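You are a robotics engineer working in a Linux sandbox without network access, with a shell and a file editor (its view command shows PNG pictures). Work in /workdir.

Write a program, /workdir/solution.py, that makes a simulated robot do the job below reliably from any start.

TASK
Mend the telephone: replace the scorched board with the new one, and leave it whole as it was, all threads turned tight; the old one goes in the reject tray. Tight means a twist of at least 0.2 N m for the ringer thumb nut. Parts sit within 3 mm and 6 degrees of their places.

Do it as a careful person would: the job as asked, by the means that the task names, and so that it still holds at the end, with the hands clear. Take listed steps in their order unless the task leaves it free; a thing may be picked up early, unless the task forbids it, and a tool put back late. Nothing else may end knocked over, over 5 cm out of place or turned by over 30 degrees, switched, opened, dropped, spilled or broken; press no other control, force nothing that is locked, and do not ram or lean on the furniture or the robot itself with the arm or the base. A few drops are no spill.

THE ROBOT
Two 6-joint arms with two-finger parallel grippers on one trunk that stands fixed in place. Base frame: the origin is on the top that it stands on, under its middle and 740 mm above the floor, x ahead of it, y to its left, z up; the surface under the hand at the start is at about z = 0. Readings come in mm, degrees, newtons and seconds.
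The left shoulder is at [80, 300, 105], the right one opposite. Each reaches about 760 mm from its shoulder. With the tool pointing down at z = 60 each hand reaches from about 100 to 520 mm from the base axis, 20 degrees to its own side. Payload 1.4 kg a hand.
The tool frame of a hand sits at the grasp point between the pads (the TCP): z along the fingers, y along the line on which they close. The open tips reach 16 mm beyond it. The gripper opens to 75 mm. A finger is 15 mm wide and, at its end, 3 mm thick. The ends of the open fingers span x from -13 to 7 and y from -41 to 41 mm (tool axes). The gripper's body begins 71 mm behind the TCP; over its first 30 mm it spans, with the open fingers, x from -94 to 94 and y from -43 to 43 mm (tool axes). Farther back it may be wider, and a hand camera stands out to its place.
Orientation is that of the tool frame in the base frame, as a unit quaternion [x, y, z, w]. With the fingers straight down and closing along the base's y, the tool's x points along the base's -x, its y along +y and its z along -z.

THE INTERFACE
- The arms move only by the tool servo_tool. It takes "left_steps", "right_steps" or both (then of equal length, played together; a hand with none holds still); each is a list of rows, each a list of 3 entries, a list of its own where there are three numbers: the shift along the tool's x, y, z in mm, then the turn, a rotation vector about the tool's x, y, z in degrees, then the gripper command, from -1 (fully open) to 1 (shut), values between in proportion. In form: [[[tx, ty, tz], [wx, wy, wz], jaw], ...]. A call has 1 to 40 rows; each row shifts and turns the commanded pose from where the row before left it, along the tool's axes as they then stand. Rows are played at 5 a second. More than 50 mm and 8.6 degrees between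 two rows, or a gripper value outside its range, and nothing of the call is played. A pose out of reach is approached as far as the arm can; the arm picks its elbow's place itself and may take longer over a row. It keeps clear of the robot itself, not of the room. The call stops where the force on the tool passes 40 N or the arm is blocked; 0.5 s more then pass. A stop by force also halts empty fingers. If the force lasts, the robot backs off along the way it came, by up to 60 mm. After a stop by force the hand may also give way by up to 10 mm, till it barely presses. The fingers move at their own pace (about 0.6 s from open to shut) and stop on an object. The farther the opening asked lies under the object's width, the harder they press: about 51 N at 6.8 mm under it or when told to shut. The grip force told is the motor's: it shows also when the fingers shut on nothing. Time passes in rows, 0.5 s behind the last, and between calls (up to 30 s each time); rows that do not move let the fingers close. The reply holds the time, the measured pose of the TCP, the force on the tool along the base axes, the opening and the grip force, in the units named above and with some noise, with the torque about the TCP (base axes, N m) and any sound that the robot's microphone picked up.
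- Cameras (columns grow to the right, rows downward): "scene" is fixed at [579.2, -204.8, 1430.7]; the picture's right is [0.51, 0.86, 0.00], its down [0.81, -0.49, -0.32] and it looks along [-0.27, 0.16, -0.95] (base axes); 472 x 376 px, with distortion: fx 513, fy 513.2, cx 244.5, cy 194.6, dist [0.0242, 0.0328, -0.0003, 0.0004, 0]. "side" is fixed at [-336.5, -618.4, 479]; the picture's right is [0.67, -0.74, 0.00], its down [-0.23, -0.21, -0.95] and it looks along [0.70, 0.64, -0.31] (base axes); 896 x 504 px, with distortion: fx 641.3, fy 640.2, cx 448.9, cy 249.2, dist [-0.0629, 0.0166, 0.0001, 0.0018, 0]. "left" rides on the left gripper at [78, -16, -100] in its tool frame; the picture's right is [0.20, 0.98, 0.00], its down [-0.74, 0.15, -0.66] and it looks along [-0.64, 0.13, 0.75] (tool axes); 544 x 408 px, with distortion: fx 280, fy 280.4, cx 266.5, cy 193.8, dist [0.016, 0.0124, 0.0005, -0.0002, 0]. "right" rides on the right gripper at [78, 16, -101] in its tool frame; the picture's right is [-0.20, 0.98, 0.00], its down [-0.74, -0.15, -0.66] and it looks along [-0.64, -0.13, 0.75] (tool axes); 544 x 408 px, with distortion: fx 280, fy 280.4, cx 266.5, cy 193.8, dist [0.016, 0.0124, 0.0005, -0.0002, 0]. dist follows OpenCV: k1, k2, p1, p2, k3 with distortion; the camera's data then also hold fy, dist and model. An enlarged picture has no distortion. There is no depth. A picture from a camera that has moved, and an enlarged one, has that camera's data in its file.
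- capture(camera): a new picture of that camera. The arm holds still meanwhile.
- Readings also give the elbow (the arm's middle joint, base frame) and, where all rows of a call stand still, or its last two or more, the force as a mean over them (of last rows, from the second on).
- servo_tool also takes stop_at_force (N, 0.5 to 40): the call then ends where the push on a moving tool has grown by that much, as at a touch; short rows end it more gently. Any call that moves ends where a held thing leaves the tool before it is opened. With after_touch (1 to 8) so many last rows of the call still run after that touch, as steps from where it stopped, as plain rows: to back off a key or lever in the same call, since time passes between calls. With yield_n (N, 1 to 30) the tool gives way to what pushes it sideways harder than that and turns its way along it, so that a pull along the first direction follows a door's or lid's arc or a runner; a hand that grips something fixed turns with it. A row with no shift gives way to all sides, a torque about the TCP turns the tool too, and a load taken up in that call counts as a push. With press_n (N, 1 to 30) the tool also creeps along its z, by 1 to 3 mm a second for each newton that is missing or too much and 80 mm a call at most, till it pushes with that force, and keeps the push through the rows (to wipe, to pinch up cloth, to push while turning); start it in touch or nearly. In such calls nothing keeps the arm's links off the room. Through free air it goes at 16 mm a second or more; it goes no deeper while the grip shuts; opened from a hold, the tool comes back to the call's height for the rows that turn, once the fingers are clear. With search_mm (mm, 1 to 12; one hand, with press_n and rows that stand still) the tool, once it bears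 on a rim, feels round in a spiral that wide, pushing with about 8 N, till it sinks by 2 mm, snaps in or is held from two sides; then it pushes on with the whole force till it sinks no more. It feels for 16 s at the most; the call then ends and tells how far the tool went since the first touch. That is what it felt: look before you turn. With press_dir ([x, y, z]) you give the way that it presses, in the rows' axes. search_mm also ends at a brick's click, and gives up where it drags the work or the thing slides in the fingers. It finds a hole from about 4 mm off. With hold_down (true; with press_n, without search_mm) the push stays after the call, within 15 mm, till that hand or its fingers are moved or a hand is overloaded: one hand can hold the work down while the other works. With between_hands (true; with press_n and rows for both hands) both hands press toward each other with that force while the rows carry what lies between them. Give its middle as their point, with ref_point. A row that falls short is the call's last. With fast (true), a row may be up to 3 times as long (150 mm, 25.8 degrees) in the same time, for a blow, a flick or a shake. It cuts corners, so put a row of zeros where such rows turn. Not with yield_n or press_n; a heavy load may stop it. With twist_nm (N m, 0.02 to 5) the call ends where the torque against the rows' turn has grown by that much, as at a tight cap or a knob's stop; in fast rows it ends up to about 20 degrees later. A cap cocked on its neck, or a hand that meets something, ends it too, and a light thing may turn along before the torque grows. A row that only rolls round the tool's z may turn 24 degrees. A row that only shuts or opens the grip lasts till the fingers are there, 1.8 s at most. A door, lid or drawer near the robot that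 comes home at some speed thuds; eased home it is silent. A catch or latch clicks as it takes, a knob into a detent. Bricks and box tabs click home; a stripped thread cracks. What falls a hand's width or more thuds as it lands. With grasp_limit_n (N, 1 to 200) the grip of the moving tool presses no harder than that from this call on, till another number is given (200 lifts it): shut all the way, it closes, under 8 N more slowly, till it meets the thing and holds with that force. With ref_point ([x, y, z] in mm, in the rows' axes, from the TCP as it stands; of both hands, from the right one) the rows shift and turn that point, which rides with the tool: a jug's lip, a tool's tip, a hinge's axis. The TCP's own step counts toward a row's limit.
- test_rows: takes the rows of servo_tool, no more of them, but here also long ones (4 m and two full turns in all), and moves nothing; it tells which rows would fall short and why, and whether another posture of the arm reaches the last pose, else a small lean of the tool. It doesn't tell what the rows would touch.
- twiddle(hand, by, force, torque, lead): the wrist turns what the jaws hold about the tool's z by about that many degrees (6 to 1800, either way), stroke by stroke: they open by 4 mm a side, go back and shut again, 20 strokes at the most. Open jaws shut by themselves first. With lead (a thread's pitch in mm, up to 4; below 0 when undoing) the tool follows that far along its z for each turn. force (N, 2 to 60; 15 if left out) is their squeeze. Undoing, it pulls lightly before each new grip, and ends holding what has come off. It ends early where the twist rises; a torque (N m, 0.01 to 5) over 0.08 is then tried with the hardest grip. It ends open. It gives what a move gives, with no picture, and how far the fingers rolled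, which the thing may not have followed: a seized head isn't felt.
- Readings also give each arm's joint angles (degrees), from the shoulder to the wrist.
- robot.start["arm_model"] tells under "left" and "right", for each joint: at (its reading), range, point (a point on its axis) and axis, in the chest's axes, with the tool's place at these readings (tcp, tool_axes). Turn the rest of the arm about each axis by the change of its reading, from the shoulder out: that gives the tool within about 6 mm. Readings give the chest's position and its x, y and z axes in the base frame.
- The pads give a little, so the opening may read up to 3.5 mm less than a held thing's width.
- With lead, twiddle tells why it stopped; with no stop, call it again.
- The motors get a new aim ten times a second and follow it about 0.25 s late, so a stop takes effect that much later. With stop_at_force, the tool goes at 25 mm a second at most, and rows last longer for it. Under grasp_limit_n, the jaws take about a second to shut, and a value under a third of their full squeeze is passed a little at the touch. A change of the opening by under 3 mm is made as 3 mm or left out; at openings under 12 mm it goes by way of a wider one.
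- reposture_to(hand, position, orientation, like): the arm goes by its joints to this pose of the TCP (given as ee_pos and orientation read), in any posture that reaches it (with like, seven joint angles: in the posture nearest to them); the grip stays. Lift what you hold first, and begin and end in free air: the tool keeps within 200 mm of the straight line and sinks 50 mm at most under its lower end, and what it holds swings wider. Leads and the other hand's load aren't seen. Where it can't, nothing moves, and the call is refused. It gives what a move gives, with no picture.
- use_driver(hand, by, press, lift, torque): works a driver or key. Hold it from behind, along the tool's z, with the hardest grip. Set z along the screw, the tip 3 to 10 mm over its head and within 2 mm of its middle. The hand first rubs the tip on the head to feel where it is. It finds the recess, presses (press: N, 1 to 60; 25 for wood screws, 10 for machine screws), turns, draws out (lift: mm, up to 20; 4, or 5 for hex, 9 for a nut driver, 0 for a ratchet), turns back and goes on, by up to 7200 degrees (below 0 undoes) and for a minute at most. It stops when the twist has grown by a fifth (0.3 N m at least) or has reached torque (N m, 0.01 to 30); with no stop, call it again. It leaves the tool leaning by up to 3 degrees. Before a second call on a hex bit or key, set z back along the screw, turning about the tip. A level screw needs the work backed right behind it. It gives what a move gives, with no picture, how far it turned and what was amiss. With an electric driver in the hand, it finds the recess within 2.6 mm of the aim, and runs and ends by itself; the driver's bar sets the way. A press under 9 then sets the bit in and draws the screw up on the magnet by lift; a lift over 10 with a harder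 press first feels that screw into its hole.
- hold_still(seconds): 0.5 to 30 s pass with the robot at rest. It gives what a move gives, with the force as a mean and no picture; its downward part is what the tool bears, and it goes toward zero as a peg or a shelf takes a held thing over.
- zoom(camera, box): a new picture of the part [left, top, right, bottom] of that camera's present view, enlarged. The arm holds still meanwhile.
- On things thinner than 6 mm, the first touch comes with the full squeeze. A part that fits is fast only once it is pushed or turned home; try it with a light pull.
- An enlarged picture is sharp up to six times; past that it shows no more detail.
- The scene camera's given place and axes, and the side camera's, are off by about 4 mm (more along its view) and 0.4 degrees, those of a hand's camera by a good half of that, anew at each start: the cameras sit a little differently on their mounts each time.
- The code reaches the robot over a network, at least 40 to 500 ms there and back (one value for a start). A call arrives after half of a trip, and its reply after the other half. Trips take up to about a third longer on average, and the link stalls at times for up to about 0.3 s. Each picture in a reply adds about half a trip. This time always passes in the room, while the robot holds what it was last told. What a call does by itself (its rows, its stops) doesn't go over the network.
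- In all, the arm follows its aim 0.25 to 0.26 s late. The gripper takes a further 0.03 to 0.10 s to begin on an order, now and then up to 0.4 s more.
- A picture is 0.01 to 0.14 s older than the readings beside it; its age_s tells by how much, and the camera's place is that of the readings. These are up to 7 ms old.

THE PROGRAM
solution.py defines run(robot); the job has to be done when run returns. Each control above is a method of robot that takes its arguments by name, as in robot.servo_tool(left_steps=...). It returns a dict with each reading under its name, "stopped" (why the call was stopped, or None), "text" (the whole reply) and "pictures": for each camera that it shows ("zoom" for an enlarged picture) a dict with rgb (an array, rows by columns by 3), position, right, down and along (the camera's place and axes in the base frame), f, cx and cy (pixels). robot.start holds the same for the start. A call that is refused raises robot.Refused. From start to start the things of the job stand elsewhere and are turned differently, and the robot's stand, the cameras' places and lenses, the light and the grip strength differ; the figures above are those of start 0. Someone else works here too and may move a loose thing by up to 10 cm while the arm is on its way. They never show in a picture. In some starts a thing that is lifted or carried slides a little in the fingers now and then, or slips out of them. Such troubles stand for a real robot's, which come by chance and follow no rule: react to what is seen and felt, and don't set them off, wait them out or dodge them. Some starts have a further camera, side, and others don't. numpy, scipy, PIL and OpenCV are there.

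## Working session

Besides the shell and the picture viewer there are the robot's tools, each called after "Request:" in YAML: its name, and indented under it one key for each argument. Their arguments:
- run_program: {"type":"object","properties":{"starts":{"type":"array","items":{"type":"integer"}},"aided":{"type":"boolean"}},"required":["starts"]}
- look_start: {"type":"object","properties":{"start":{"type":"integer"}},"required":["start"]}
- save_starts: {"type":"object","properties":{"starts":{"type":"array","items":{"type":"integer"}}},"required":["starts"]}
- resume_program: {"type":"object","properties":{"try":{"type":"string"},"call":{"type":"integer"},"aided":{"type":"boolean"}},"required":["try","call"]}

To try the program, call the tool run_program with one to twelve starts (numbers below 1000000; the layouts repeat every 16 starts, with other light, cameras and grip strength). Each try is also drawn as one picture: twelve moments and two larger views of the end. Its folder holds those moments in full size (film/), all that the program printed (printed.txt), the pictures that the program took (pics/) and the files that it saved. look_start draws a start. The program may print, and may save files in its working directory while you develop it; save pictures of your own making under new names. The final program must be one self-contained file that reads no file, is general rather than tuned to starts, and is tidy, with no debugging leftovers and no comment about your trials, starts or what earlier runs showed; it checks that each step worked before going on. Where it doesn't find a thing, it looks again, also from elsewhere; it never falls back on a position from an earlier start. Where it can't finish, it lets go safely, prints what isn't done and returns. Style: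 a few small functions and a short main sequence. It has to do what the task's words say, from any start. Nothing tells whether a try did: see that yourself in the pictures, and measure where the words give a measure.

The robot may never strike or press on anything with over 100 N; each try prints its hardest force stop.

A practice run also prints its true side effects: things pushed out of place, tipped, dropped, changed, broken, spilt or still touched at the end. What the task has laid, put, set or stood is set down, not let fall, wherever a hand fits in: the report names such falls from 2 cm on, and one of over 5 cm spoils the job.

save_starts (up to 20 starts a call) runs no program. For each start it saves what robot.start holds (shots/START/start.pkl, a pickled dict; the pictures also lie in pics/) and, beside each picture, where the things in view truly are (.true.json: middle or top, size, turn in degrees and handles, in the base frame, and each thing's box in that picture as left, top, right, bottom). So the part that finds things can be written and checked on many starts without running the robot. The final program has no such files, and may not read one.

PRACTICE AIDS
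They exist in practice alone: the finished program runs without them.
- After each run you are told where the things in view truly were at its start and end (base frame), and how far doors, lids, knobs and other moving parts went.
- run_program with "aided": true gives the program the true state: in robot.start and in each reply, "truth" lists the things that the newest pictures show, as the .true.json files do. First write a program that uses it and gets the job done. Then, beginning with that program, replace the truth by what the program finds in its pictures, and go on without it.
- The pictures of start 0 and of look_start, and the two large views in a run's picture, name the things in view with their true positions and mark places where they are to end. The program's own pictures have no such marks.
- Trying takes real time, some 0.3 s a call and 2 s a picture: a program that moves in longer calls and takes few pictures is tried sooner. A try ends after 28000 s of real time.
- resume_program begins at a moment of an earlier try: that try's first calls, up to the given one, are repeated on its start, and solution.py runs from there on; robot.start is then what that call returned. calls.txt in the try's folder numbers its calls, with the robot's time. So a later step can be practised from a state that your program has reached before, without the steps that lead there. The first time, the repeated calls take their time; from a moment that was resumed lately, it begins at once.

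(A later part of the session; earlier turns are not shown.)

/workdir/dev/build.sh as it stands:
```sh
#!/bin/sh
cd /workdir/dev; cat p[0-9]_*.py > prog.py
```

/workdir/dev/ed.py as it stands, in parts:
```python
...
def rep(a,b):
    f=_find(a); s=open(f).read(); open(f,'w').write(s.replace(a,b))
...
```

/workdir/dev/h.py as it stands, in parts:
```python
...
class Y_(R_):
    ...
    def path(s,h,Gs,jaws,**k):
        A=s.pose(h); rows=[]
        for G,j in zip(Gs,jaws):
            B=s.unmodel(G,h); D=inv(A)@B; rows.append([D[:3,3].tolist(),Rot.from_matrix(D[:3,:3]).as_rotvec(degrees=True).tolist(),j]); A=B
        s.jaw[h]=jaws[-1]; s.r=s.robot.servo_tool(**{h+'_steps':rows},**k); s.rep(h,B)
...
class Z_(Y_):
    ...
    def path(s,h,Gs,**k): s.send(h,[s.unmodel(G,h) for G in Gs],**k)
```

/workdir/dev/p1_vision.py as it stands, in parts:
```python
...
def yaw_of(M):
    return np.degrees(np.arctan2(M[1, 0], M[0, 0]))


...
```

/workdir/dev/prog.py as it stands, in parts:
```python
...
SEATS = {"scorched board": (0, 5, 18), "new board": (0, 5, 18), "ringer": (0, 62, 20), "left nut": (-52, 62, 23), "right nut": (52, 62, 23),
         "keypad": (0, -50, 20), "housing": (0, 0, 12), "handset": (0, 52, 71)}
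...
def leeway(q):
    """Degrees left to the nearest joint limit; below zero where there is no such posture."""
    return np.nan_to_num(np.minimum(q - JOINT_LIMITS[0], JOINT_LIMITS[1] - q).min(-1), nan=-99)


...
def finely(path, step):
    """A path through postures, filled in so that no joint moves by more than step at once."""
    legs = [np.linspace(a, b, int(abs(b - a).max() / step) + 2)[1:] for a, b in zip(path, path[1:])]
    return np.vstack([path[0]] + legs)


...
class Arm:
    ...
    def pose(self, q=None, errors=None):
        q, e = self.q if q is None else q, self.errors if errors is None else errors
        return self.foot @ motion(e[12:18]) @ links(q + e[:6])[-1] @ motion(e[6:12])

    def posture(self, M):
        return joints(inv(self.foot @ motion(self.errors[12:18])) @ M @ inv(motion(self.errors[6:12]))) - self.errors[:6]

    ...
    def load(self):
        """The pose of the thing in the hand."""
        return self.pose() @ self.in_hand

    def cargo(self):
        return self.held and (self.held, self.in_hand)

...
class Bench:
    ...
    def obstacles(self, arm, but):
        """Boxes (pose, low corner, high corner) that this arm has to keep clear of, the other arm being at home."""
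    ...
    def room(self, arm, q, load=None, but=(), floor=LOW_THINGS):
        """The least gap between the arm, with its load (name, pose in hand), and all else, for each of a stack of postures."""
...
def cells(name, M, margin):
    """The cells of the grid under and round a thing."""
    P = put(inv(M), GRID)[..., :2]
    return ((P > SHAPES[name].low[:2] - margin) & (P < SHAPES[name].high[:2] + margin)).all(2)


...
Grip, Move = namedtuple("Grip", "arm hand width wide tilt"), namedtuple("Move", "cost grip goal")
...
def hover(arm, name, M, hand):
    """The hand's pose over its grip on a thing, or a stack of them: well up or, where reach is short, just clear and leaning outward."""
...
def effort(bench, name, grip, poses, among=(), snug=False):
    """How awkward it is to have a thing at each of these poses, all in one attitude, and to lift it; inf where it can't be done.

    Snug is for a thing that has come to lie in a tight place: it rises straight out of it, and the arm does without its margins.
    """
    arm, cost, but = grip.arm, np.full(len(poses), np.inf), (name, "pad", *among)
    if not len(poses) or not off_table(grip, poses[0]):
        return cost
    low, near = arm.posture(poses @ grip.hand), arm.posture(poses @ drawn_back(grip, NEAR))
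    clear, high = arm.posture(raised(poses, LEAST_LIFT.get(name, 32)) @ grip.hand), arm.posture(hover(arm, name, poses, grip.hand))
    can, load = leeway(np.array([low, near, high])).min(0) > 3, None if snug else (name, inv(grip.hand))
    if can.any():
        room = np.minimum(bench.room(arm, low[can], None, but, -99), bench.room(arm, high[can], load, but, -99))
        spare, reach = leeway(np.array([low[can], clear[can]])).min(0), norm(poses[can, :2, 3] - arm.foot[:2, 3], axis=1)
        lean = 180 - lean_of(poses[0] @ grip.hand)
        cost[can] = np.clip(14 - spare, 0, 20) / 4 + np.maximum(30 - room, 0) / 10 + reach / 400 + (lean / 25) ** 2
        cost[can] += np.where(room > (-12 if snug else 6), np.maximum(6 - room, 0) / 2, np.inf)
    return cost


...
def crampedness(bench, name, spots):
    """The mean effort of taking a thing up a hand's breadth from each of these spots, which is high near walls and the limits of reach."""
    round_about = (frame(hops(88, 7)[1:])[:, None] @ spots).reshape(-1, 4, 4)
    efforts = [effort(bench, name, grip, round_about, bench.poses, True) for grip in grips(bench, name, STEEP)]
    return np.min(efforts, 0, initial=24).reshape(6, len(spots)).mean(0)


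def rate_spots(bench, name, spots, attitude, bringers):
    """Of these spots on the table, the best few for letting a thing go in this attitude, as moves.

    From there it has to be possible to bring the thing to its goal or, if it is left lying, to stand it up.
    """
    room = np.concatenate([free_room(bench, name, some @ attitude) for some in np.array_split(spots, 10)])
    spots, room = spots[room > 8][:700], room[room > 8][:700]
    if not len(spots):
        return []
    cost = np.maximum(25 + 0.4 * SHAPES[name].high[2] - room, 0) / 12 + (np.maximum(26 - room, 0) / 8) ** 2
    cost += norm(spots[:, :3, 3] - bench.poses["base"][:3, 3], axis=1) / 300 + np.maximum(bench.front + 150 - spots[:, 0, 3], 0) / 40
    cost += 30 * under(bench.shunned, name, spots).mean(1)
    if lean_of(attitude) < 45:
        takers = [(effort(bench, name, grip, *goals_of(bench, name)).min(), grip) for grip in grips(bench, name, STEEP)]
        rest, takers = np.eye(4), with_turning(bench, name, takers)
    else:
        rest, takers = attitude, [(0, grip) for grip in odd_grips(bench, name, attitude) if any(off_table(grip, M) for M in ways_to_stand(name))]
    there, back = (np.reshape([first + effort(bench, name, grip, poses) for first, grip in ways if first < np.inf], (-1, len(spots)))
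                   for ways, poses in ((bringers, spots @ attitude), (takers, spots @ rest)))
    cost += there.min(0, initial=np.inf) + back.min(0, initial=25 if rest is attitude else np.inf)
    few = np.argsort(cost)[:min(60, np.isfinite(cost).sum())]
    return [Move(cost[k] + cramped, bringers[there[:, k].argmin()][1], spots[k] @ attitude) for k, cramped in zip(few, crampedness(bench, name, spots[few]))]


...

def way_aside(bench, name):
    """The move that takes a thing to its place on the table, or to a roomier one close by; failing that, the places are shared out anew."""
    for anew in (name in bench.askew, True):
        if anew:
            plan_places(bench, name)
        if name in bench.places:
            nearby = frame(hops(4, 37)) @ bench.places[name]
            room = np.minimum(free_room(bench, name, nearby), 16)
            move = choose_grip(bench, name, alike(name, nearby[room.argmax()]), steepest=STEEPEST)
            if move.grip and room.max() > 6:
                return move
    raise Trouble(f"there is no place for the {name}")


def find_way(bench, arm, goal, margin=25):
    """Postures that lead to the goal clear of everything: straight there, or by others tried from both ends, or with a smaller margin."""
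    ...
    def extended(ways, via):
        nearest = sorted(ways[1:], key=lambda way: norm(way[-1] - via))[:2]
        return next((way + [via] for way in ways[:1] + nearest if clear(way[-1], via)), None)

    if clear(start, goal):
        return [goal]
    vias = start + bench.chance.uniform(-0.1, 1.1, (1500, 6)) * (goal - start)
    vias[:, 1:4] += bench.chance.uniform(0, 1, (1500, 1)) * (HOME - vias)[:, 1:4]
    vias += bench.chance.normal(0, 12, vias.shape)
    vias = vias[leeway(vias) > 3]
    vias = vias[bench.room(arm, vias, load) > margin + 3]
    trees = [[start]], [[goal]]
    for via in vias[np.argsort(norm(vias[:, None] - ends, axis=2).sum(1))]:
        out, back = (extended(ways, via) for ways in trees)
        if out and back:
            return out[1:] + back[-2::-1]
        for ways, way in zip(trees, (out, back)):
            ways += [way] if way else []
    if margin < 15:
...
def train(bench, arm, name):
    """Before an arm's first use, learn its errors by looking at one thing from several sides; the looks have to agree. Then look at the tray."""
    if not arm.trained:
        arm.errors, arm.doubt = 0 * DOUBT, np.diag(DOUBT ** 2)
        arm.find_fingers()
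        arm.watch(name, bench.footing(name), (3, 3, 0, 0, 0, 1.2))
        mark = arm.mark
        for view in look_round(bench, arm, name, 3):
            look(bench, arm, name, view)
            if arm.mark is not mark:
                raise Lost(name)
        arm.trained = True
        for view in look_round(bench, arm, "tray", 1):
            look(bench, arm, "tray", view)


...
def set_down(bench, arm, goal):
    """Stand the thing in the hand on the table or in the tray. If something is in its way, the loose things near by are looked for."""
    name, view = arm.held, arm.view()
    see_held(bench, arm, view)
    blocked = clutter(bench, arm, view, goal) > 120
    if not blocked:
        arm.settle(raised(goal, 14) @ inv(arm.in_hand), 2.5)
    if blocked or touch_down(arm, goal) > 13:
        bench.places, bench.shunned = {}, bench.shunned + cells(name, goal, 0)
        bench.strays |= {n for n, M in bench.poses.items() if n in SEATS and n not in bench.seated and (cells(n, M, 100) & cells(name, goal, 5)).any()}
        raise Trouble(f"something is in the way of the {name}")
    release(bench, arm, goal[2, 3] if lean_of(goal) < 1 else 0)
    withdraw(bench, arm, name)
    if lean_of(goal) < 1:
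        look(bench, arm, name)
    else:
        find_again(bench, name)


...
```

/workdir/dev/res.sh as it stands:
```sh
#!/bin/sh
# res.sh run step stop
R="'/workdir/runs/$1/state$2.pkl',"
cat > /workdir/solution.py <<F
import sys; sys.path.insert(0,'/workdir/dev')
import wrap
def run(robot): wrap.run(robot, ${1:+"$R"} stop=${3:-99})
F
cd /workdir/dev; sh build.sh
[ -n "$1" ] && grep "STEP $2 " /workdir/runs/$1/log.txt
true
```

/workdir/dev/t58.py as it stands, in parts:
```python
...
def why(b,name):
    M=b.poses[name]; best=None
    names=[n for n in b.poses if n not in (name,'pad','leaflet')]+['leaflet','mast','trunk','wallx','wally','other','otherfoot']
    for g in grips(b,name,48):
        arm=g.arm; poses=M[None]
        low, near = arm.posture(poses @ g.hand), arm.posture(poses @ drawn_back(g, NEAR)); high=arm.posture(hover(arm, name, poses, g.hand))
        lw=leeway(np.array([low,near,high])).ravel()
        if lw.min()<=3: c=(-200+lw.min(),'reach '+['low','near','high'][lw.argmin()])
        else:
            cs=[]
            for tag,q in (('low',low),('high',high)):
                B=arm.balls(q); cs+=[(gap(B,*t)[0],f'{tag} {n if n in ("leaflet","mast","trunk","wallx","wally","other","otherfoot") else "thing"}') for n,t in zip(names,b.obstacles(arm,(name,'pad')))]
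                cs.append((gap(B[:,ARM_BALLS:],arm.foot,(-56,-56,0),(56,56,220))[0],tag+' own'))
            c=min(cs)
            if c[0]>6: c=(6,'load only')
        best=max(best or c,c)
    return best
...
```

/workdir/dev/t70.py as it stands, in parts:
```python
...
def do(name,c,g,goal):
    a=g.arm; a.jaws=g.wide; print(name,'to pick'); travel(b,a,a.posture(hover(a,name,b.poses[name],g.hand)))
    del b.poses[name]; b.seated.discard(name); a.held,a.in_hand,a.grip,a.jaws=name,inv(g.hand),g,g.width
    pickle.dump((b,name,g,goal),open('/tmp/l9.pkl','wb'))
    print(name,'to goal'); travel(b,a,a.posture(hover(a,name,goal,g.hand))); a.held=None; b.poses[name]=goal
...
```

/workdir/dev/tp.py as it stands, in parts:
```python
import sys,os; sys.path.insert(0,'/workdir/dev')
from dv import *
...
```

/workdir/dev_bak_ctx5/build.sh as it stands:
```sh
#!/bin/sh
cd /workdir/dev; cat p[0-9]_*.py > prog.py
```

```bash
cd /workdir; cat dev/p6_skills.py | tail -n +421
```

```text
    M, play = bench.pile(name)[name], spread((4, 4, 1.5), (1, 1, 3))
    matches = [fit_views(views, SHAPES[name], M, play, start, (5, 3, 3)) for start in M @ frame(hops(3, 7))]
    bench.poses[name] = bench.poses["base"] @ max(matches, key=lambda match: match[2])[0]
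    return misfit(name, bench.poses[name], bench.seat(name))


def fetch(bench, name):
    """Get a thing into a hand and over its goal, putting it down on the way if no single grip will do."""
    for _ in range(3):
        if needs_regrip(bench, name):
            put_aside(bench, name)
    move = choose_grip(bench, name, *goals_of(bench, name))
    if not move.grip:
        raise Trouble(f"the {name} is out of reach")
    pick(bench, name, move.grip)
    return move


def snap_on(bench, name):
    """Seat the housing and press it down till it is heard to snap; after that it can't be lifted off again."""
    if name in bench.seated:
        return
    arm = fetch(bench, name).grip.arm
    arm.heard = ""
    lower_onto_base(bench, arm)
    for force in (8, 14, 20, 26, 32):
        if "snap" not in arm.heard:
            arm.press(force)
    arm.press(arm.push + 3)
    arm.press(arm.push / 2)
    if "snap" not in arm.heard:
        raise Trouble(f"the {name} doesn't snap home")
    release(bench, arm, SEATS[name][2])
    bench.shift("base", bench.poses[name])
    bench.seated.add(name)
    withdraw(bench, arm, name)


def hold_in_place(bench, name):
    """Grip a part that lies a little off its seat, and raise it just enough to be shifted. Gives the arm."""
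    grip, offset = choose_grip(bench, name, *goals_of(bench, name)).grip, inv(bench.poses["base"]) @ bench.poses[name]
    reach_for(bench, name, grip)
    shut_on(grip.arm, name, grip.width)
    take(bench, name, grip, bench.poses[name])
    M = look(bench, grip.arm, "base", just_seen=True) @ offset
    grip.arm.in_hand = inv(grip.arm.pose()) @ M
    grip.arm.settle(raised(grip.arm.pose(), 4), 0.8)
    return grip.arm


def put_back(bench, name):
    """Seat a part and check it. No pins guide the handset, so it is centred by eye, and again in a new grip if need be."""
    for play in (1.3, 1.6, 1.9, 2.2) if name == "handset" else (3, 3, 3, 3):
        if name == "handset" and name in bench.seated and max(misfit(name, bench.poses[name], bench.seat(name))) < 6:
            arm, above = hold_in_place(bench, name), 0
        else:
            arm = fetch(bench, name).grip.arm
            above = lower_onto_base(bench, arm)
        if name == "handset":
            line_up(bench, arm, raised(frame(SEATS[name]), above + 1.5), 0.5)
        release(bench, arm, SEATS[name][2])
        bench.seated.add(name)
        withdraw(bench, arm, name)
        sideways, turn, up = inspect(bench, arm, name)
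        if sideways < play and turn < 4 and up < 3:
            bench.poses[name] = level(bench.poses[name], SEATS[name][2])
            return
    raise Trouble(f"the {name} is off its seat")


# ---------------------------------------------------------------- the nuts

def nut_height(bench, arm, name):
    """Look at the telephone and at a nut on its stud. Gives how far the nut is above its seat."""
    view = arm.view()
    nut = look(bench, arm, name, view)
    M = fit(view, SHAPES[name], nut, spread((0.4, 0.4, 2), 0.3), around(bench, arm, [name]), reaches=(6, 3, 3))[0]
    bench.poses[name] = raised(bench.poses[name], M[2, 3] - nut[2, 3])
    return bench.poses[name][2, 3] - SEATS[name][2]


def round_nut(bench, name, sweep, last):
    """The postures that take the hand round a nut to this heading in the telephone's frame."""
    middle = (sweep.low + sweep.high) / 2
    now = (yaw_of(inv(bench.poses[name]) @ sweep.arm.pose()) - middle) % 360 - 180 + middle
    path = sweep.arm.posture(bench.poses[name] @ spin(2, np.linspace(now, last, 20)) @ hand_at(NUT_HEAD, 0, sweep.tilt))
    if leeway(path).min() < 0:
        raise Trouble(f"the way round the {name} is out of reach")
    return path


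def stroke(bench, name, sweep, last, **limits):
    """Turn the gripped nut, pressing on it so that the telephone stays put. Gives how far it went if the twist stopped it, else None."""
    arm, path, before = sweep.arm, round_nut(bench, name, sweep, last), sweep.arm.pose()
    arm.press(10)
    stopped = arm.play(paced(np.vstack([arm.goal, path]), 35), False, **limits)
    arm.relax()
    if stopped and "torque" not in stopped:
        raise Trouble(f"the turning of the {name} was stopped: {stopped}")
    return norm(change(before, arm.pose())[3:]) if stopped else None


def regrip(bench, name, sweep, heading):
    """Let go of a nut, go round it and grip it at this heading."""
    arm = sweep.arm
    arm.open_to(NUT_WIDE)
    arm.mark = None
    look(bench, arm, name)
    arm.follow(round_nut(bench, name, sweep, heading))
    nut_height(bench, arm, name)
    arm.settle(bench.poses[name] @ hand_at(NUT_HEAD, heading, sweep.tilt), 1.3)
    shut_on(arm, name, NUT_WIDTH)


def take_hold(bench, name, grip, heading):
    grip.arm.grip = grip
    reach_for(bench, name, grip._replace(hand=hand_at(NUT_HEAD, heading, grip.tilt)))
    shut_on(grip.arm, name, grip.width)


def unscrew(bench, name, grip):
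    """Turn a nut till it comes off, and lift it."""
    arm, sweep = grip.arm, choose_sweep(bench, name, grip.arm, grip.tilt)
    take_hold(bench, name, grip, sweep.low)
    for done in np.arange(1, 80) * (sweep.high - sweep.low) / 360:
        stroke(bench, name, sweep, sweep.high)
        if done > 12:
            break
        if bench.poses[name][2, 3] - SEATS[name][2] > 5 or done > 6.4:
            gripped = arm.pose()
            arm.glide(raised(gripped, 9), 4, False)
            if arm.pose()[2, 3] - gripped[2, 3] > 6:
                take(bench, name, grip, arm.pose() @ inv(gripped) @ bench.poses[name])
                return lift(bench, arm)
            arm.glide(gripped, 4, False)
        regrip(bench, name, sweep, sweep.low)
    raise Trouble(f"the {name} doesn't come off")


def start_nut(bench, arm, yaw):
    """Lower the nut in the hand over its stud: it is on where it sinks below the height at which its rim rests on the stud."""
    name = arm.held
    seat = frame(SEATS[name], yaw)
    approach(bench, arm, raised(seat, 14))
    base, rim = line_up(bench, arm, raised(seat, 12)), None
    for shift in [np.array([3.8, 0, 0]), *hops(1.6, 19)]:
        M = base @ seat @ frame(shift)
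        arm.settle(raised(M, 12) @ inv(arm.in_hand), 0.6)
        height = touch_down(arm, raised(M, 7))
        if height < (rim or -9) - 1.6:
            return
        rim = max(rim or -9, height)
        arm.glide(raised(M, 12) @ inv(arm.in_hand), 8)
    raise Trouble(f"the {name} doesn't find its stud")


def screw_on(bench, name):
    """Start a nut on its stud, or take hold of it if it is there, and turn it till a new grip moves it no farther."""
    if name in bench.seated:
        grip = min(usable(bench, name, STEEP), key=lambda way: way[0])[1]
        arm, sweep = grip.arm, choose_sweep(bench, name, grip.arm, grip.tilt)
        take_hold(bench, name, grip, sweep.high)
    else:
        grip = fetch(bench, name).grip
        arm, sweep = grip.arm, choose_sweep(bench, name, grip.arm, grip.tilt)
        start_nut(bench, arm, sweep.high - yaw_of(inv(arm.in_hand)) - 180)
        arm.held, bench.poses[name] = None, raised(bench.seat(name), 6)
        bench.seated.add(name)
    stopped_before = False
    for _ in range(int(10 * 360 / (sweep.high - sweep.low))):
        went = stroke(bench, name, sweep, sweep.low, twist_nm=0.3)
        if stopped_before and went is not None and went < 30:
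            arm.open_to(grip.wide)
            if nut_height(bench, arm, name) > 1.5:
                break
            bench.poses[name] = bench.seat(name)
            return withdraw(bench, arm, name)
        stopped_before = went is not None
        regrip(bench, name, sweep, sweep.high)
    raise Trouble(f"the {name} doesn't go tight on its seat")


# ---------------------------------------------------------------- the job

def put_aside(bench, name):
    grip = way_aside(bench, name).grip
    if name in NUTS and name in bench.seated:
        unscrew(bench, name, grip)
    pick(bench, name, grip)
    goal = way_aside(bench, name).goal
    carry(bench, grip.arm, goal)
    set_down(bench, grip.arm, goal)


def bring_near(bench, name):
    plan_places(bench, name)
    if name in bench.places:
        put_aside(bench, name)


def reject(bench, name):
    _, grip, goal = fetch(bench, name)
    offset = inv(bench.poses["tray"]) @ goal
    look_past_load(bench, grip.arm, "tray", goal)
    carry(bench, grip.arm, bench.poses["tray"] @ offset)
    set_down(bench, grip.arm, bench.poses["tray"] @ offset)


STEPS = [(bring_near, "new board"), *((put_aside, name) for name in TAKEN_OFF[:-1]), (reject, "scorched board"), (put_back, "new board"),
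         (put_back, "ringer"), (screw_on, NUTS[0]), (screw_on, NUTS[1]), (put_back, "keypad"), (snap_on, "housing"), (put_back, "handset")]


def back_off(bench, arm):
    """Stop pushing, let go of anything but a load, and rise clear."""
    arm.relax()
    if arm.held and arm.opening < arm.grip.width - 8:
        come_down(bench, arm.held, arm.load())
        bench.strays.add(arm.held)
        arm.held = None
    if not arm.held and arm.jaws == 0:
        arm.open_to(min(arm.opening + 14, WIDEST))
    rising = arm.posture(raised(arm.pose(), np.arange(10, min(200 - arm.pose()[2, 3], 65), 10)))
    arm.mark, rising = None, rising[np.cumprod(leeway(rising) > 1) > 0]
    if len(rising):
        arm.follow(rising, 10)


def attempt(bench, step, name):
    """Do a step; after trouble get clear, find what has gone astray, and do it again."""
    for tries in range(6):
        try:
            for arm in bench.arms if tries else ():
                back_off(bench, arm)
            for stray in sorted(bench.strays):
                find_again(bench, stray)
                bench.strays.remove(stray)
            return step(bench, name)
        except Exception as trouble:
            bench.strays |= {trouble.name} if isinstance(trouble, Lost) else set()
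            print(f"{name}: {trouble}")
    raise Trouble(f"gave up on the {name}")


def let_go(bench, name):
    """Stand the thing in the hand on the table or, failing that, lower it onto whatever is under it."""
    try:
        attempt(bench, put_aside, name)
    except Trouble:
        arm = bench.holder(name)
        if arm:
            come_down(bench, name, arm.load())
            touch_down(arm, grounded(name, arm.load(), bench.poses[name][2, 3]))
            release(bench, arm, bench.poses[name][2, 3])


def leave(bench):
    """Empty the hands and take them away."""
    for arm in bench.arms:
        try:
            if arm.held:
                let_go(bench, arm.held)
            back_off(bench, arm)
            go_home(bench, arm)
        except Exception as trouble:
            print(f"the {arm.side} hand isn't clear: {trouble}")


def run(robot):
    bench, left_to_do = Bench(robot), list(STEPS)
    try:
        survey(bench)
        for step, name in STEPS:
            attempt(bench, step, name)
            left_to_do.pop(0)
    except Exception as trouble:
        print(f"{trouble}; not done:", ", ".join(f"{step.__name__.replace('_', ' ')} ({name})" for step, name in left_to_do))
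    if bench.headroom is not None:
        leave(bench)
```

```bash
cd /workdir/dev; cat > t71.py <<'E'
import sys,os; sys.path.insert(0,'/workdir/dev')
from tp import *
b,name,g,goal=pickle.load(open('/tmp/l9.pkl','rb'))
a=g.arm; a=[x for x in b.arms if x.side==a.side][0]
print(a.side,g.tilt,{n:(M[:3,3].round(),round(float(yaw_of(M)))) for n,M in b.poses.items()}, b.walls)
q0=a.goal; q1=a.posture(hover(a,name,goal,g.hand)); print(q0.round(),q1.round(), 'homes',[x.home for x in b.arms])
q=finely([q0,q1],5); load=a.cargo()
print(b.room(a,q,load).round())
balls=a.balls(q); pts=put(a.pose(q)@load[1],SHAPES[load[0]].hull); balls=np.concatenate([balls,np.pad(pts,((0,0),(0,0),(0,1)))],1)
names=[n for n in b.poses if n!='leaflet']+['leaflet','trunk','trunk2','wallx','wally','other','otherfoot']
for n,t in zip(names,b.obstacles(a,())): 
    G=gap(balls,*t)
    if G.min()<40: print(n,G.round())
print('floor',((balls[...,2]-balls[...,3]).min(1)-45).round())
print('leeway',leeway(q).round())
E
python3 t71.py
```

```text
left 24 {'tray': (array([ 340., -354.,    0.]), 90), 'pad': (array([276., 331.,   0.]), -73), 'new board': (array([276., 331.,   8.]), -72), 'base': (array([314.,  90.,   0.]), -43), 'scorched board': (array([317.,  93.,  18.]), -43), 'ringer': (array([356., 135.,  20.]), -43), 'left nut': (array([318., 170.,  23.]), -43), 'right nut': (array([394., 100.,  23.]), -43), 'keypad': (array([280.,  53.,  20.]), -43), 'leaflet': (array([592.,   1.,   0.]), -91), 'handset': (array([154., 157.,   0.]), -155)} [720. 520.]
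[-29.   1.  98.  58.  -5.  12.] [-61.  46.  38.  74.  -9.  20.] homes [array([ -0.37, -32.  , 105.  ,  80.  ,   0.  ,   0.  ]), array([  0.4, -32. , 105. ,  80. ,   0. ,   0. ])]
[11. 16. 19. 21. 23. 24. 23. 22. 20. 17. 16.  3.  4. 10.]
base [41. 45. 49. 51. 53. 53. 53. 52. 50. 46. 43. 38. 34. 37.]
scorched board [31. 36. 39. 42. 43. 44. 43. 42. 40. 37. 35. 37. 48. 64.]
ringer [ 30.  34.  38.  40.  42.  42.  42.  44.  51.  66.  85. 105. 127. 148.]
left nut [ 15.  19.  23.  32.  48.  67.  83. 101. 120. 139. 159. 178. 189. 185.]
right nut [ 15.  19.  25.  25.  27.  28.  29.  36.  49.  67.  88. 110. 133. 156.]
keypad [11. 16. 19. 21. 23. 24. 23. 22. 20. 17. 18. 23. 35. 53.]
handset [ 33.  48.  65.  82.  97. 114. 130. 141. 135. 129. 122. 116. 109. 103.]
other [183. 165. 147. 130. 112.  95.  78.  62.  46.  31.  16.   3.   4.  10.]
otherfoot [273. 258. 242. 225. 208. 190. 172. 153. 133. 114.  93.  73.  52.  31.]
floor [28. 32. 36. 38. 40. 40. 40. 39. 36. 33. 29. 25. 19. 13.]
leeway [30. 29. 28. 26. 25. 24. 23. 21. 20. 19. 18. 16. 15. 14.]
```

```bash
cd /workdir/dev; cat ed.py | head -40; python3 - <<'E'
from ed import *
rep("""    vias += bench.chance.normal(0, 12, vias.shape)
    vias = vias[leeway(vias) > 3]
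""","""    vias = np.vstack([bench.chance.normal(vias, 12), bench.chance.normal(ends.repeat(200, 0), 8)])
    vias = vias[leeway(vias) > 3]
""")
rep("""    return [Move(cost[k] + cramped, bringers[there[:, k].argmin()][1], spots[k] @ attitude) for k, cramped in zip(few, crampedness(bench, name, spots[few]))]
""","""    cost[few] += crampedness(bench, name, spots[few])
    return [Move(cost[k], bringers[there[:, k].argmin()][1], spots[k] @ attitude) for k in few]
""")
rep('''    """Before an arm's first use, learn its errors by looking at one thing from several sides; the looks have to agree. Then look at the tray."""''',
'''    """Before an arm's first use, learn its errors from several looks at one thing, which have to agree, and from one at the tray."""''')
rep("""        bench.places, bench.shunned = {}, bench.shunned + cells(name, goal, 0)
        bench.strays |= {n for n, M in bench.poses.items() if n in SEATS and n not in bench.seated and (cells(n, M, 100) & cells(name, goal, 5)).any()}
""","""        shun(bench, name, goal)
        bench.strays |= {n for n in set(SEATS) - bench.seated - {name} if (cells(n, bench.poses[n], 100) & cells(name, goal, 5)).any()}
""")
rep('''def way_aside(bench, name):''','''def shun(bench, name, M):
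    """Have the table shared out anew, without this place if that can be helped."""
    bench.places, bench.shunned = {}, bench.shunned + cells(name, M, 0)


def way_aside(bench, name):''')
rep("""            print(f"{name}: {trouble}")
""","""            print(f"{name}: {trouble}")
            if tries > 1 and name in bench.places:
                shun(bench, name, bench.places[name])
""")
E
sh build.sh; awk 'length>150{print FILENAME": "FNR": "length}' prog.py; export OMP_NUM_THREADS=1 OPENBLAS_NUM_THREADS=1; cat >> t71.py <<'E'
for s in range(6):
    b.chance=np.random.default_rng(s); t=time.time()
    try: w=find_way(b,a,q1); print(len(w),round(time.time()-t,1),b.room(a,finely([q0]+w,3),load).round())
    except Trouble as e: print(e)
E
python3 t71.py | tail -12; cat wrap.py
```

```text
"""tiny editing helpers"""
import glob,re
def _find(t):
    fs=[f for f in sorted(glob.glob('/workdir/dev/p[0-9]_*.py')) if t in open(f).read()]
    assert len(fs)==1 and open(fs[0]).read().count(t)==1,(t,fs)
    return fs[0]
def rep(a,b):
    f=_find(a); s=open(f).read(); open(f,'w').write(s.replace(a,b))
def redef(new,name=None):
    """replace a function or method (by name of the first def in new, or name)"""
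    new=new.strip('\n'); ind=re.match(r' *',new).group() if new else ''
    name=name or re.search(r'def (\w+)',new).group(1)
    if name.startswith('.'): ind,name='    ',name[1:]
    head='\n'+ind+f'def {name}('; f=_find(head); s=open(f).read(); a=s.index(head)+1
    m=re.search(r'\n\n+(?= {0,%d}\S)'%len(ind),s[a:]); b=a+m.start() if m else len(s.rstrip('\n'))
    if not new: b=a+m.end() if m else len(s)
    open(f,'w').write(s[:a]+new+s[b:])
keypad [11. 16. 19. 21. 23. 24. 23. 22. 20. 17. 18. 23. 35. 53.]
handset [ 33.  48.  65.  82.  97. 114. 130. 141. 135. 129. 122. 116. 109. 103.]
other [183. 165. 147. 130. 112.  95.  78.  62.  46.  31.  16.   3.   4.  10.]
otherfoot [273. 258. 242. 225. 208. 190. 172. 153. 133. 114.  93.  73.  52.  31.]
floor [28. 32. 36. 38. 40. 40. 40. 39. 36. 33. 29. 25. 19. 13.]
leeway [30. 29. 28. 26. 25. 24. 23. 21. 20. 19. 18. 16. 15. 14.]
there is no clear way for the left arm
there is no clear way for the left arm
there is no clear way for the left arm
there is no clear way for the left arm
there is no clear way for the left arm
there is no clear way for the left arm
"""dev wrapper: logging, drawings, state pickles, resume"""
import os,sys,time,pickle,json,traceback; os.environ['OMP_NUM_THREADS']='1'
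sys.path.insert(0,'/workdir/dev')
from dv import *
from PIL import Image
class G: raw=[]; drops={}; n=0; t=0; log=None; truth={}; k=0; bench=None; recs=[]; moves=[]; depth=0
def L(*a): print(f'{G.n:4d} {G.t:5.0f} '+' '*G.depth,*a,file=G.log,flush=True)
def r1(x): return np.round(np.asarray(x,float),1).tolist()
SKIP=('head pan','left_','right_','chest','time','stops so','stopped','truth')
class Proxy:
    def __init__(s,robot): s.robot=robot; s.start=robot.start; s.Refused=robot.Refused
    def __getattr__(s,name):
        f=getattr(s.robot,name)
        def call(**k):
            r=f(**k); G.n+=1; G.t=r.get('time',G.t); G.last=r
            if r.get('truth'): G.truth=truths(r['truth']); G.raw=r['truth']
            if name=='servo_tool':
                extra=[l for l in r['text'].split('\n') if l and not l.startswith(SKIP) and 'joints allow' not in l]
                if r['stopped'] or extra: L('  !',(r['stopped'] or '')[:150],[e[:150] for e in extra])
            return r
        return call
def hook(name,after=None,show=True):
    f=getattr(prog,name)
    def g(*a,**k):
        if show: L(name,*[x for x in a if isinstance(x,(str,int,float))],*[f'{x.arm.side} tilt{x.tilt}' for x in a if isinstance(x,Grip)])
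        G.depth+=1
        try: r=f(*a,**k)
        finally: G.depth-=1
        if after: after(r,*a,**k)
        return r
    setattr(prog,name,g)
def save(view,items,tag,rec):
    G.k+=1; name=f'v{G.n:04d}_{tag.replace(" ","")}'
    Image.fromarray(draw(view,items,1.5)).save('dbg/'+name+'.jpg',quality=85)
    pickle.dump((cv2.imencode('.png',view.rgb)[1],np.packbits(view.clear),view.pose,view.f,view.centre,rec),open('dbg/'+name+'.pkl','wb'))
def vs_truth(name,M):
    T=G.truth.get('nut' if name in NUTS else name)
    if not T: return ''
    N,tilt=min(T,key=lambda t:norm(t[0][:3,3]-M[:3,3])); return f'T{r1(change(N,M)[[0,1,2,5]])} {tilt}'
def install():
    fit0,scan0=prog.fit,prog.support
    def fit_(*a,**k): r=fit0(*a,**k); G.fits.append(r[2]); return r
    def scan_(*a,**k):
        r=scan0(*a,**k)
        if a[2][1] is not None: G.scans.append(r)
        return r
    G.fits,G.scans=[],[]; prog.fit,prog.support=fit_,scan_
    look0=prog.look
    def look(bench,arm,name,view=None,*aa,**kk):
        view=view or arm.view(); root=bench.root(name); before=bench.footing(name); G.fits,G.scans=[],[]; P0=arm.pose(); V0=copy(view)
        rec=dict(root=root,poses=dict(bench.poses),pile=bench.pile(name),hand=P0,opening=arm.opening,held=arm.held,in_hand=arm.in_hand)
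        try: M=look0(bench,arm,name,view,*aa,**kk)
        except Trouble:
            L('LOST',root,q(G.fits),q(G.scans)); save(view,[(joined(bench.pile(name)),before)]+prog.around(bench,arm,bench.pile(name)),'lost_'+root,rec); raise
        R=M@inv(bench.pile(name)[name]); back=P0@inv(arm.pose()); rec['found']=back@R
        L('look',root,[round(G.fits[-1],2)],r1(G.scans),'moved',r1(change(before,R)),'arm',r1(change(P0,arm.pose())[:3]),vs_truth(root,R@bench.pile(name)[root]))
        save(V0,[(s,back@N) for s,N in [(joined(bench.pile(name)),R),arm.fingers()]+([(SHAPES[arm.held],arm.load())] if arm.held else [])],root,rec)
        return M
    prog.look=look
    held0=prog.see_held
    def see_held(bench,arm,view):
        G.fits=[]; before=arm.in_hand; rec=dict(held=arm.held,in_hand=before,hand=arm.pose(),opening=arm.opening)
        try: held0(bench,arm,view)
        finally:
            L("held",arm.held,q(G.fits),'slid',r1(change(inv(before),inv(arm.in_hand))),'o',arm.opening,vs_truth(arm.held,arm.load()) if arm.held else '')
            if arm.held: save(view,[(SHAPES[arm.held],arm.load()),arm.fingers()],'held_'+arm.held,rec)
    prog.see_held=see_held
    note0=Arm.note
    def note(arm,reply):
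        arm.force,arm.torque=(np.array(reply[f'{arm.side}_{k}']) for k in ('force','ft_torque')); return note0(arm,reply)
    Arm.note=note
    play0=Arm.play
    def play(arm,postures,free,**k):
        r=play0(arm,postures,free,**k); G.moves.append((G.n,arm.side,joints(inv(arm.foot)@arm.aim),arm.q,arm.force,arm.torque,arm.held,arm.push,free,r,arm.droop,arm.skew)); return r
    Arm.play=play
    settle0=Arm.settle
    def settle(arm,M,*a,**k):
        n=G.n; settle0(arm,M,*a,**k); L('settle',G.n-n,r1(change(M,arm.pose())))
    Arm.settle=settle
    open0=Arm.open_to
    def open_to(arm,w):
        P=arm.pose(); open0(arm,w); L('jaws',w,'->',arm.opening,r1(change(P,arm.pose())[:3]))
    Arm.open_to=open_to
    press0=Arm.press
    def press(arm,f):
        P=arm.pose(); press0(arm,f)
        if f: L('press',f,r1(arm.pose()[:3,3]-P[:3,3]),'F',arm.force)
    Arm.press=press
    ff0=Arm.find_fingers
    def ff(arm):
        m=arm.mount; G.fits=[]; ff0(arm); L('fingers',arm.side,q(G.fits),r1(change(m,arm.mount)))
    Arm.find_fingers=ff
    for n in ('reach_for','lift','set_down','carry','lower_onto_base','plan_places','unscrew','start_nut','withdraw','line_up','back_off','find_again','approach','inspect','leave','take_hold','train','hold_in_place'): hook(n)
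    def pr(*a):
        L('PRINT',*a); print(*a); e=sys.exception()
        if e and not isinstance(e,Trouble): L('EXC',"".join(l for l in traceback.format_exc().splitlines(True) if "prog.py" in l or not l.startswith(" "))[-700:])
    prog.print=pr
    def ident(r,b,shape,ways,ev,near):
        M=r[1]; n=min(SHAPES,key=lambda n:norm(SHAPES[n].high-shape.high)+norm(SHAPES[n].low-shape.low)+0.01*abs(len(SHAPES[n].points)-len(shape.points)))
        T=[t for t in G.raw if NAMES.get(t['name'])==('nut' if 'nut' in n else n) and 'centre' in t]; c=put(M,shape.middle)
        T=min(T,key=lambda t:norm(t['centre']-c)) if T else None
        L('identify',n,len(ev),'colour',round(r[2],2),'edges',round(r[3],2),r1([*c,yaw_of(M),lean_of(M)]),T and ('T',r1(c-T['centre']),T['yaw'],T['tilt']))
        mont([draw(e.view,[(shape,M)]+e.known[-1:],1,False) for e in ev],3,out=f'dbg/v{G.n:04d}_ident.jpg')
        pickle.dump((n,near,M,[(cv2.imencode('.png',e.view.rgb)[1],np.packbits(e.view.clear),e.view.pose,e.view.f,e.view.centre,e.known) for e in ev]),open(f'dbg/v{G.n:04d}_ident.pkl','wb'))
    hook('identify',ident,False)
    hook('choose_spot',lambda r,b,n,w:r.grip and r.grip.tilt==ODD and L('spot',n,round(r.cost,1),r.grip.arm.side,'width',r.grip.width,'goal',r1([*r.goal[:2,3],lean_of(r.goal)]),'leans',r1([180-lean_of(M@r.grip.hand) for M in (b.poses.get(n,r.goal),r.goal)])),False)
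    hook('sight',lambda r,*a,**k:G.sights.append(r),False); G.sights=[]
    hook('find_vantage',lambda r,*a,**k:(L('sights',len(G.sights),r1(np.percentile(G.sights,[50,100])),round(sight(a[0],a[1],a[1].q,a[2]))),G.sights.clear()),False)
    for n in ('touch_down','misfit','nut_height','clutter'): hook(n,lambda r,*a,n=n,**k:L(n,r1(r)),False)
    hook('stroke',lambda r,bench,name,sw,last,**k:L('stroke to',last,'at',round(yaw_of(inv(bench.poses['base'])@sw.arm.pose())+180),'F',*G.moves[-2][4:6],'off',r1(put(inv(bench.poses[name])@sw.arm.pose(),PAD))),False)
    hook('survey',lambda r,b:L({n:r1([*M[:2,3],yaw_of(M)]) for n,M in b.poses.items() if n not in SEATS or n=='new board'},b.walls))
    bo=prog.back_off
    def back_off(bench,arm):
        if arm is bench.arms[0] and getattr(G,'step',None) is not None and G.depth==0: dump(bench,f'stateT{G.n}.pkl',G.step)
        return bo(bench,arm)
    prog.back_off=back_off
    att=prog.attempt
    def attempt(bench,step,name):
        if G.depth: return att(bench,step,name)
        k=[i for i,s in enumerate(prog.STEPS) if s[1]==name and s[0].__name__==step.__name__][0]
        G.step=k; dump(bench,f'state{k}.pkl',k); L('==== STEP',k,step.__name__,name,'real',round(time.time()-G.t0),'cpu',round(time.process_time()))
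        if k>=G.stop: raise SystemExit
        return att(bench,step,name)
    prog.attempt=attempt
def dump(bench,f,k):
    r=bench.robot; bench.robot=None
    for a in bench.arms: a.robot=None
    pickle.dump((bench,k,G.n),open(f,'wb')); bench.robot=r
    for a in bench.arms: a.robot=r
def q(v): return ([round(max(v),2),len(v)] if len(v)>4 else np.round(v,2).tolist())
def run(robot,resume=None,stop=99):
    os.makedirs('dbg',exist_ok=True); G.log=open('log.txt','w'); G.t0=time.time(); G.stop=stop; install(); p=Proxy(robot)
    if resume:
        bench,k,G.n=pickle.load(open(resume,'rb')); bench.robot=p
        for a in bench.arms:
            a.robot=p
            if len(a.errors)==21: a.errors=np.r_[a.errors[:18],np.zeros(6)]; a.doubt=np.pad(a.doubt[:18,:18],(0,6)); a.mark=None
        bench.__dict__.setdefault('askew',set()); bench.__dict__.setdefault('front',GRID[bench.headroom>0][:,0].min())
        if 'stateT' in resume:
            for a in bench.arms: prog.back_off(bench,a)
        prog.Bench=lambda r:bench; prog.survey=lambda b:setattr(prog,'Bench',Bench); keep=prog.attempt
        def attempt(b,step,name):
            if G.depth or [i for i,s in enumerate(prog.STEPS) if s[1]==name and s[0].__name__==step.__name__][0]>=k: keep(b,step,name)
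        prog.attempt=attempt
    try: prog.run(p); L('DONE')
    except SystemExit: L('STOPPED')
    except Exception: L('EXC',"".join(l for l in traceback.format_exc().splitlines(True) if "prog.py" in l or not l.startswith(" "))[-700:])
    finally: pickle.dump(G.moves,open('moves.pkl','wb')); L('real',round(time.time()-G.t0),'cpu',round(time.process_time()),'MB',__import__('resource').getrusage(0).ru_maxrss//1000)
```

```bash
cd /workdir/dev; head -12 t71.py > t72.py; cat >> t72.py <<'E'
t=b.obstacles(a,())[-2]; print(t[0][:3,3],t[1].round(),t[2].round())
for k in (9,10,11,12,13):
    P=put(inv(t[0]),balls[k,:,:3]); be=np.maximum(t[1]-P,P-t[2]); G=norm(np.maximum(be,0),axis=-1)+np.minimum(be.max(-1),0)-balls[k,:,3]
    i=G.argmin(); print(k,i,len(G),G[i].round(),balls[k,i].round())
print(b.room(a,q1[None],load))
rng=np.random.default_rng(0); Q=q1+rng.normal(0,5,(3000,6)); R=b.room(a,Q,load); need=np.minimum(13,7+0.6*abs(Q-q1)[:,:4].max(1))
print((R>need).mean(), (Q-q1)[R>16].mean(0).round(1),(R>16).mean())
E
python3 t72.py | tail -8
```

```text
[  60. -300.    0.] [-196.  -74.  167.] [228.  73. 504.]
9 87 98 31.0 [ 217. -195.  177.    0.]
10 87 98 16.0 [ 201. -209.  173.    0.]
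11 87 98 3.0 [ 184. -222.  169.    0.]
12 89 98 4.0 [ 208. -227.  163.    0.]
13 89 98 10.0 [ 189. -240.  157.    0.]
[10.25]
0.04033333333333333 [ 4.9 -6.1  0.1  5.7 -0.2  4.6] 0.026
```

```bash
cd /workdir/dev; python3 - <<'E'
from ed import *
rep("""        cost[can] += np.where(room > (-12 if snug else 6), np.maximum(6 - room, 0) / 2, np.inf)
""","""        tight = np.maximum(6 - room, 0) / 2 if snug else (np.maximum(18 - room, 0) / 4) ** 2
        cost[can] += np.where(room > (-12 if snug else 6), tight, np.inf)
""")
E
sh build.sh; export OMP_NUM_THREADS=1 OPENBLAS_NUM_THREADS=1; time python3 tp.py 9 2 5 11 0 15
```

```text
9 39 ha l12:3 r19 k6 ho l18:6 r18 k2 ke r6:2 r42 k1 le l12:7 r59 k2 ri l6:7 r21 k1 ri l0:2 r23 k2 sc r12:2 ne l0:1 ri l0:2 le l12:7 ri l6:7 ke r6:2 ho l18:5 ha l12:3
2 55 ha l18:3 r40 k1 ho l24:6 r17 k9 ke l0:1 r34 k2 le l12:6 r37 k1 ri l12:7 r42 k1 ri l0:2 r33 k1 sc r12:2 ne l12:2 ri l0:2 le l12:6 ri l12:7 ke l0:1 ho l24:6 ha l18:3
5 48 RELAY ne l42:8 r35 k1 ha l0:5 r29 k1 ho l24:6 r26 k8 ke l0:1 r42 k1 le l6:7 r32 k1 ri l12:7 r37 k2 ri l0:1 r34 k2 sc l0:2 ne l0:2 ri l0:1 le l6:7 ri l12:7 ke l0:1 ho l24:6 ha l0:5
11 49 ha l18:4 r26 k3 ho l18:2 r30 k8 ke l0:1 r16 k2 le l6:8 r40 k2 ri l12:7 r45 k1 ri l0:1 r35 k9 RELAY sc l0:2 r18 k1 sc r6:2 ne l6:2 ri l0:1 le l6:7 ri l12:7 ke l0:1 ho l18:2 ha l18:4
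0 44 ha r24:4 r40 k1 ho l18:3 r21 k2 ke r6:2 r42 k1 le l6:9 r38 k2 ri r12:8 r54 k1 ri r6:2 r32 k2 sc r6:2 ne l0:1 ri r6:2 le l6:9 ri r6:8 ke r6:2 ho l18:3 ha r24:4
15 44 ha l18:2 r43 k1 ho l12:3 r16 k2 ke l0:3 r40 k2 le l6:11 r41 k2 ri r6:7 r45 k2 ri r6:2 r34 k1 sc r6:2 ne l0:1 ri r6:2 le l12:7 ri r6:7 ke l0:3 ho l12:3 ha l18:2
real	4m39.188s
user	4m38.738s
sys	0m0.476s
```

```bash
cd /workdir; sed -i "s/bench.__dict__.setdefault('askew',set());/bench.__dict__.setdefault('askew',set()); bench.__dict__.setdefault('shunned',np.zeros(GRID.shape[:2]));/" dev/wrap.py; sh dev/res.sh; cat solution.py
df -h /workdir | tail -1; cat dev/big.py
```

```text
import sys; sys.path.insert(0,'/workdir/dev')
import wrap
def run(robot): wrap.run(robot,  stop=99)
/dev/vda        252G   16G   67G  19% /
import sys,re,glob,numpy as np
for f in sorted(glob.glob(f'/workdir/runs/{sys.argv[1]}_start*/log.txt'),key=lambda f:int(re.search(r'start(\d+)',f)[1])):
    s=re.search(r'start(\d+)',f)[1]; seen=set(); out=[]; L=open(f).readlines(); last=None
    for l in L:
        m=re.search(r'(look|held) (.*?) \[.*(moved|slid) \[(.*?)\]',l)
        if m:
            x=np.array(eval(m[4])); first=(m[1],m[2]) not in seen; seen.add((m[1],m[2]))
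            if m[1]=='look' and (np.linalg.norm(x[:3])>(25 if first else 9) or abs(x[3:]).max()>5 and 'nut' not in m[2]) or m[1]=='held' and (np.linalg.norm(x[:3])>2.8 or abs(x[3:]).max()>3): out.append(l)
        elif 'PRINT' in l or ('!' in l and 'torque' not in l and 'head pan' not in l and 'snap' not in l and 'pop' not in l) or 'EXC' in l:
            key=l.split(None,2)[2]
            if key!=last: out.append(l)
            last=key
    print('--',s,L[-1].strip(),[l for l in L if 'STEP' in l][-1].split()[4] if any('STEP' in l for l in L) else '')
    for l in out[:int(sys.argv[2]) if len(sys.argv)>2 else 12]: print(re.sub(r'\b-?0\.0\b','0',re.sub(' +',' ',l.strip().replace(', ',' ')))[:175])
```

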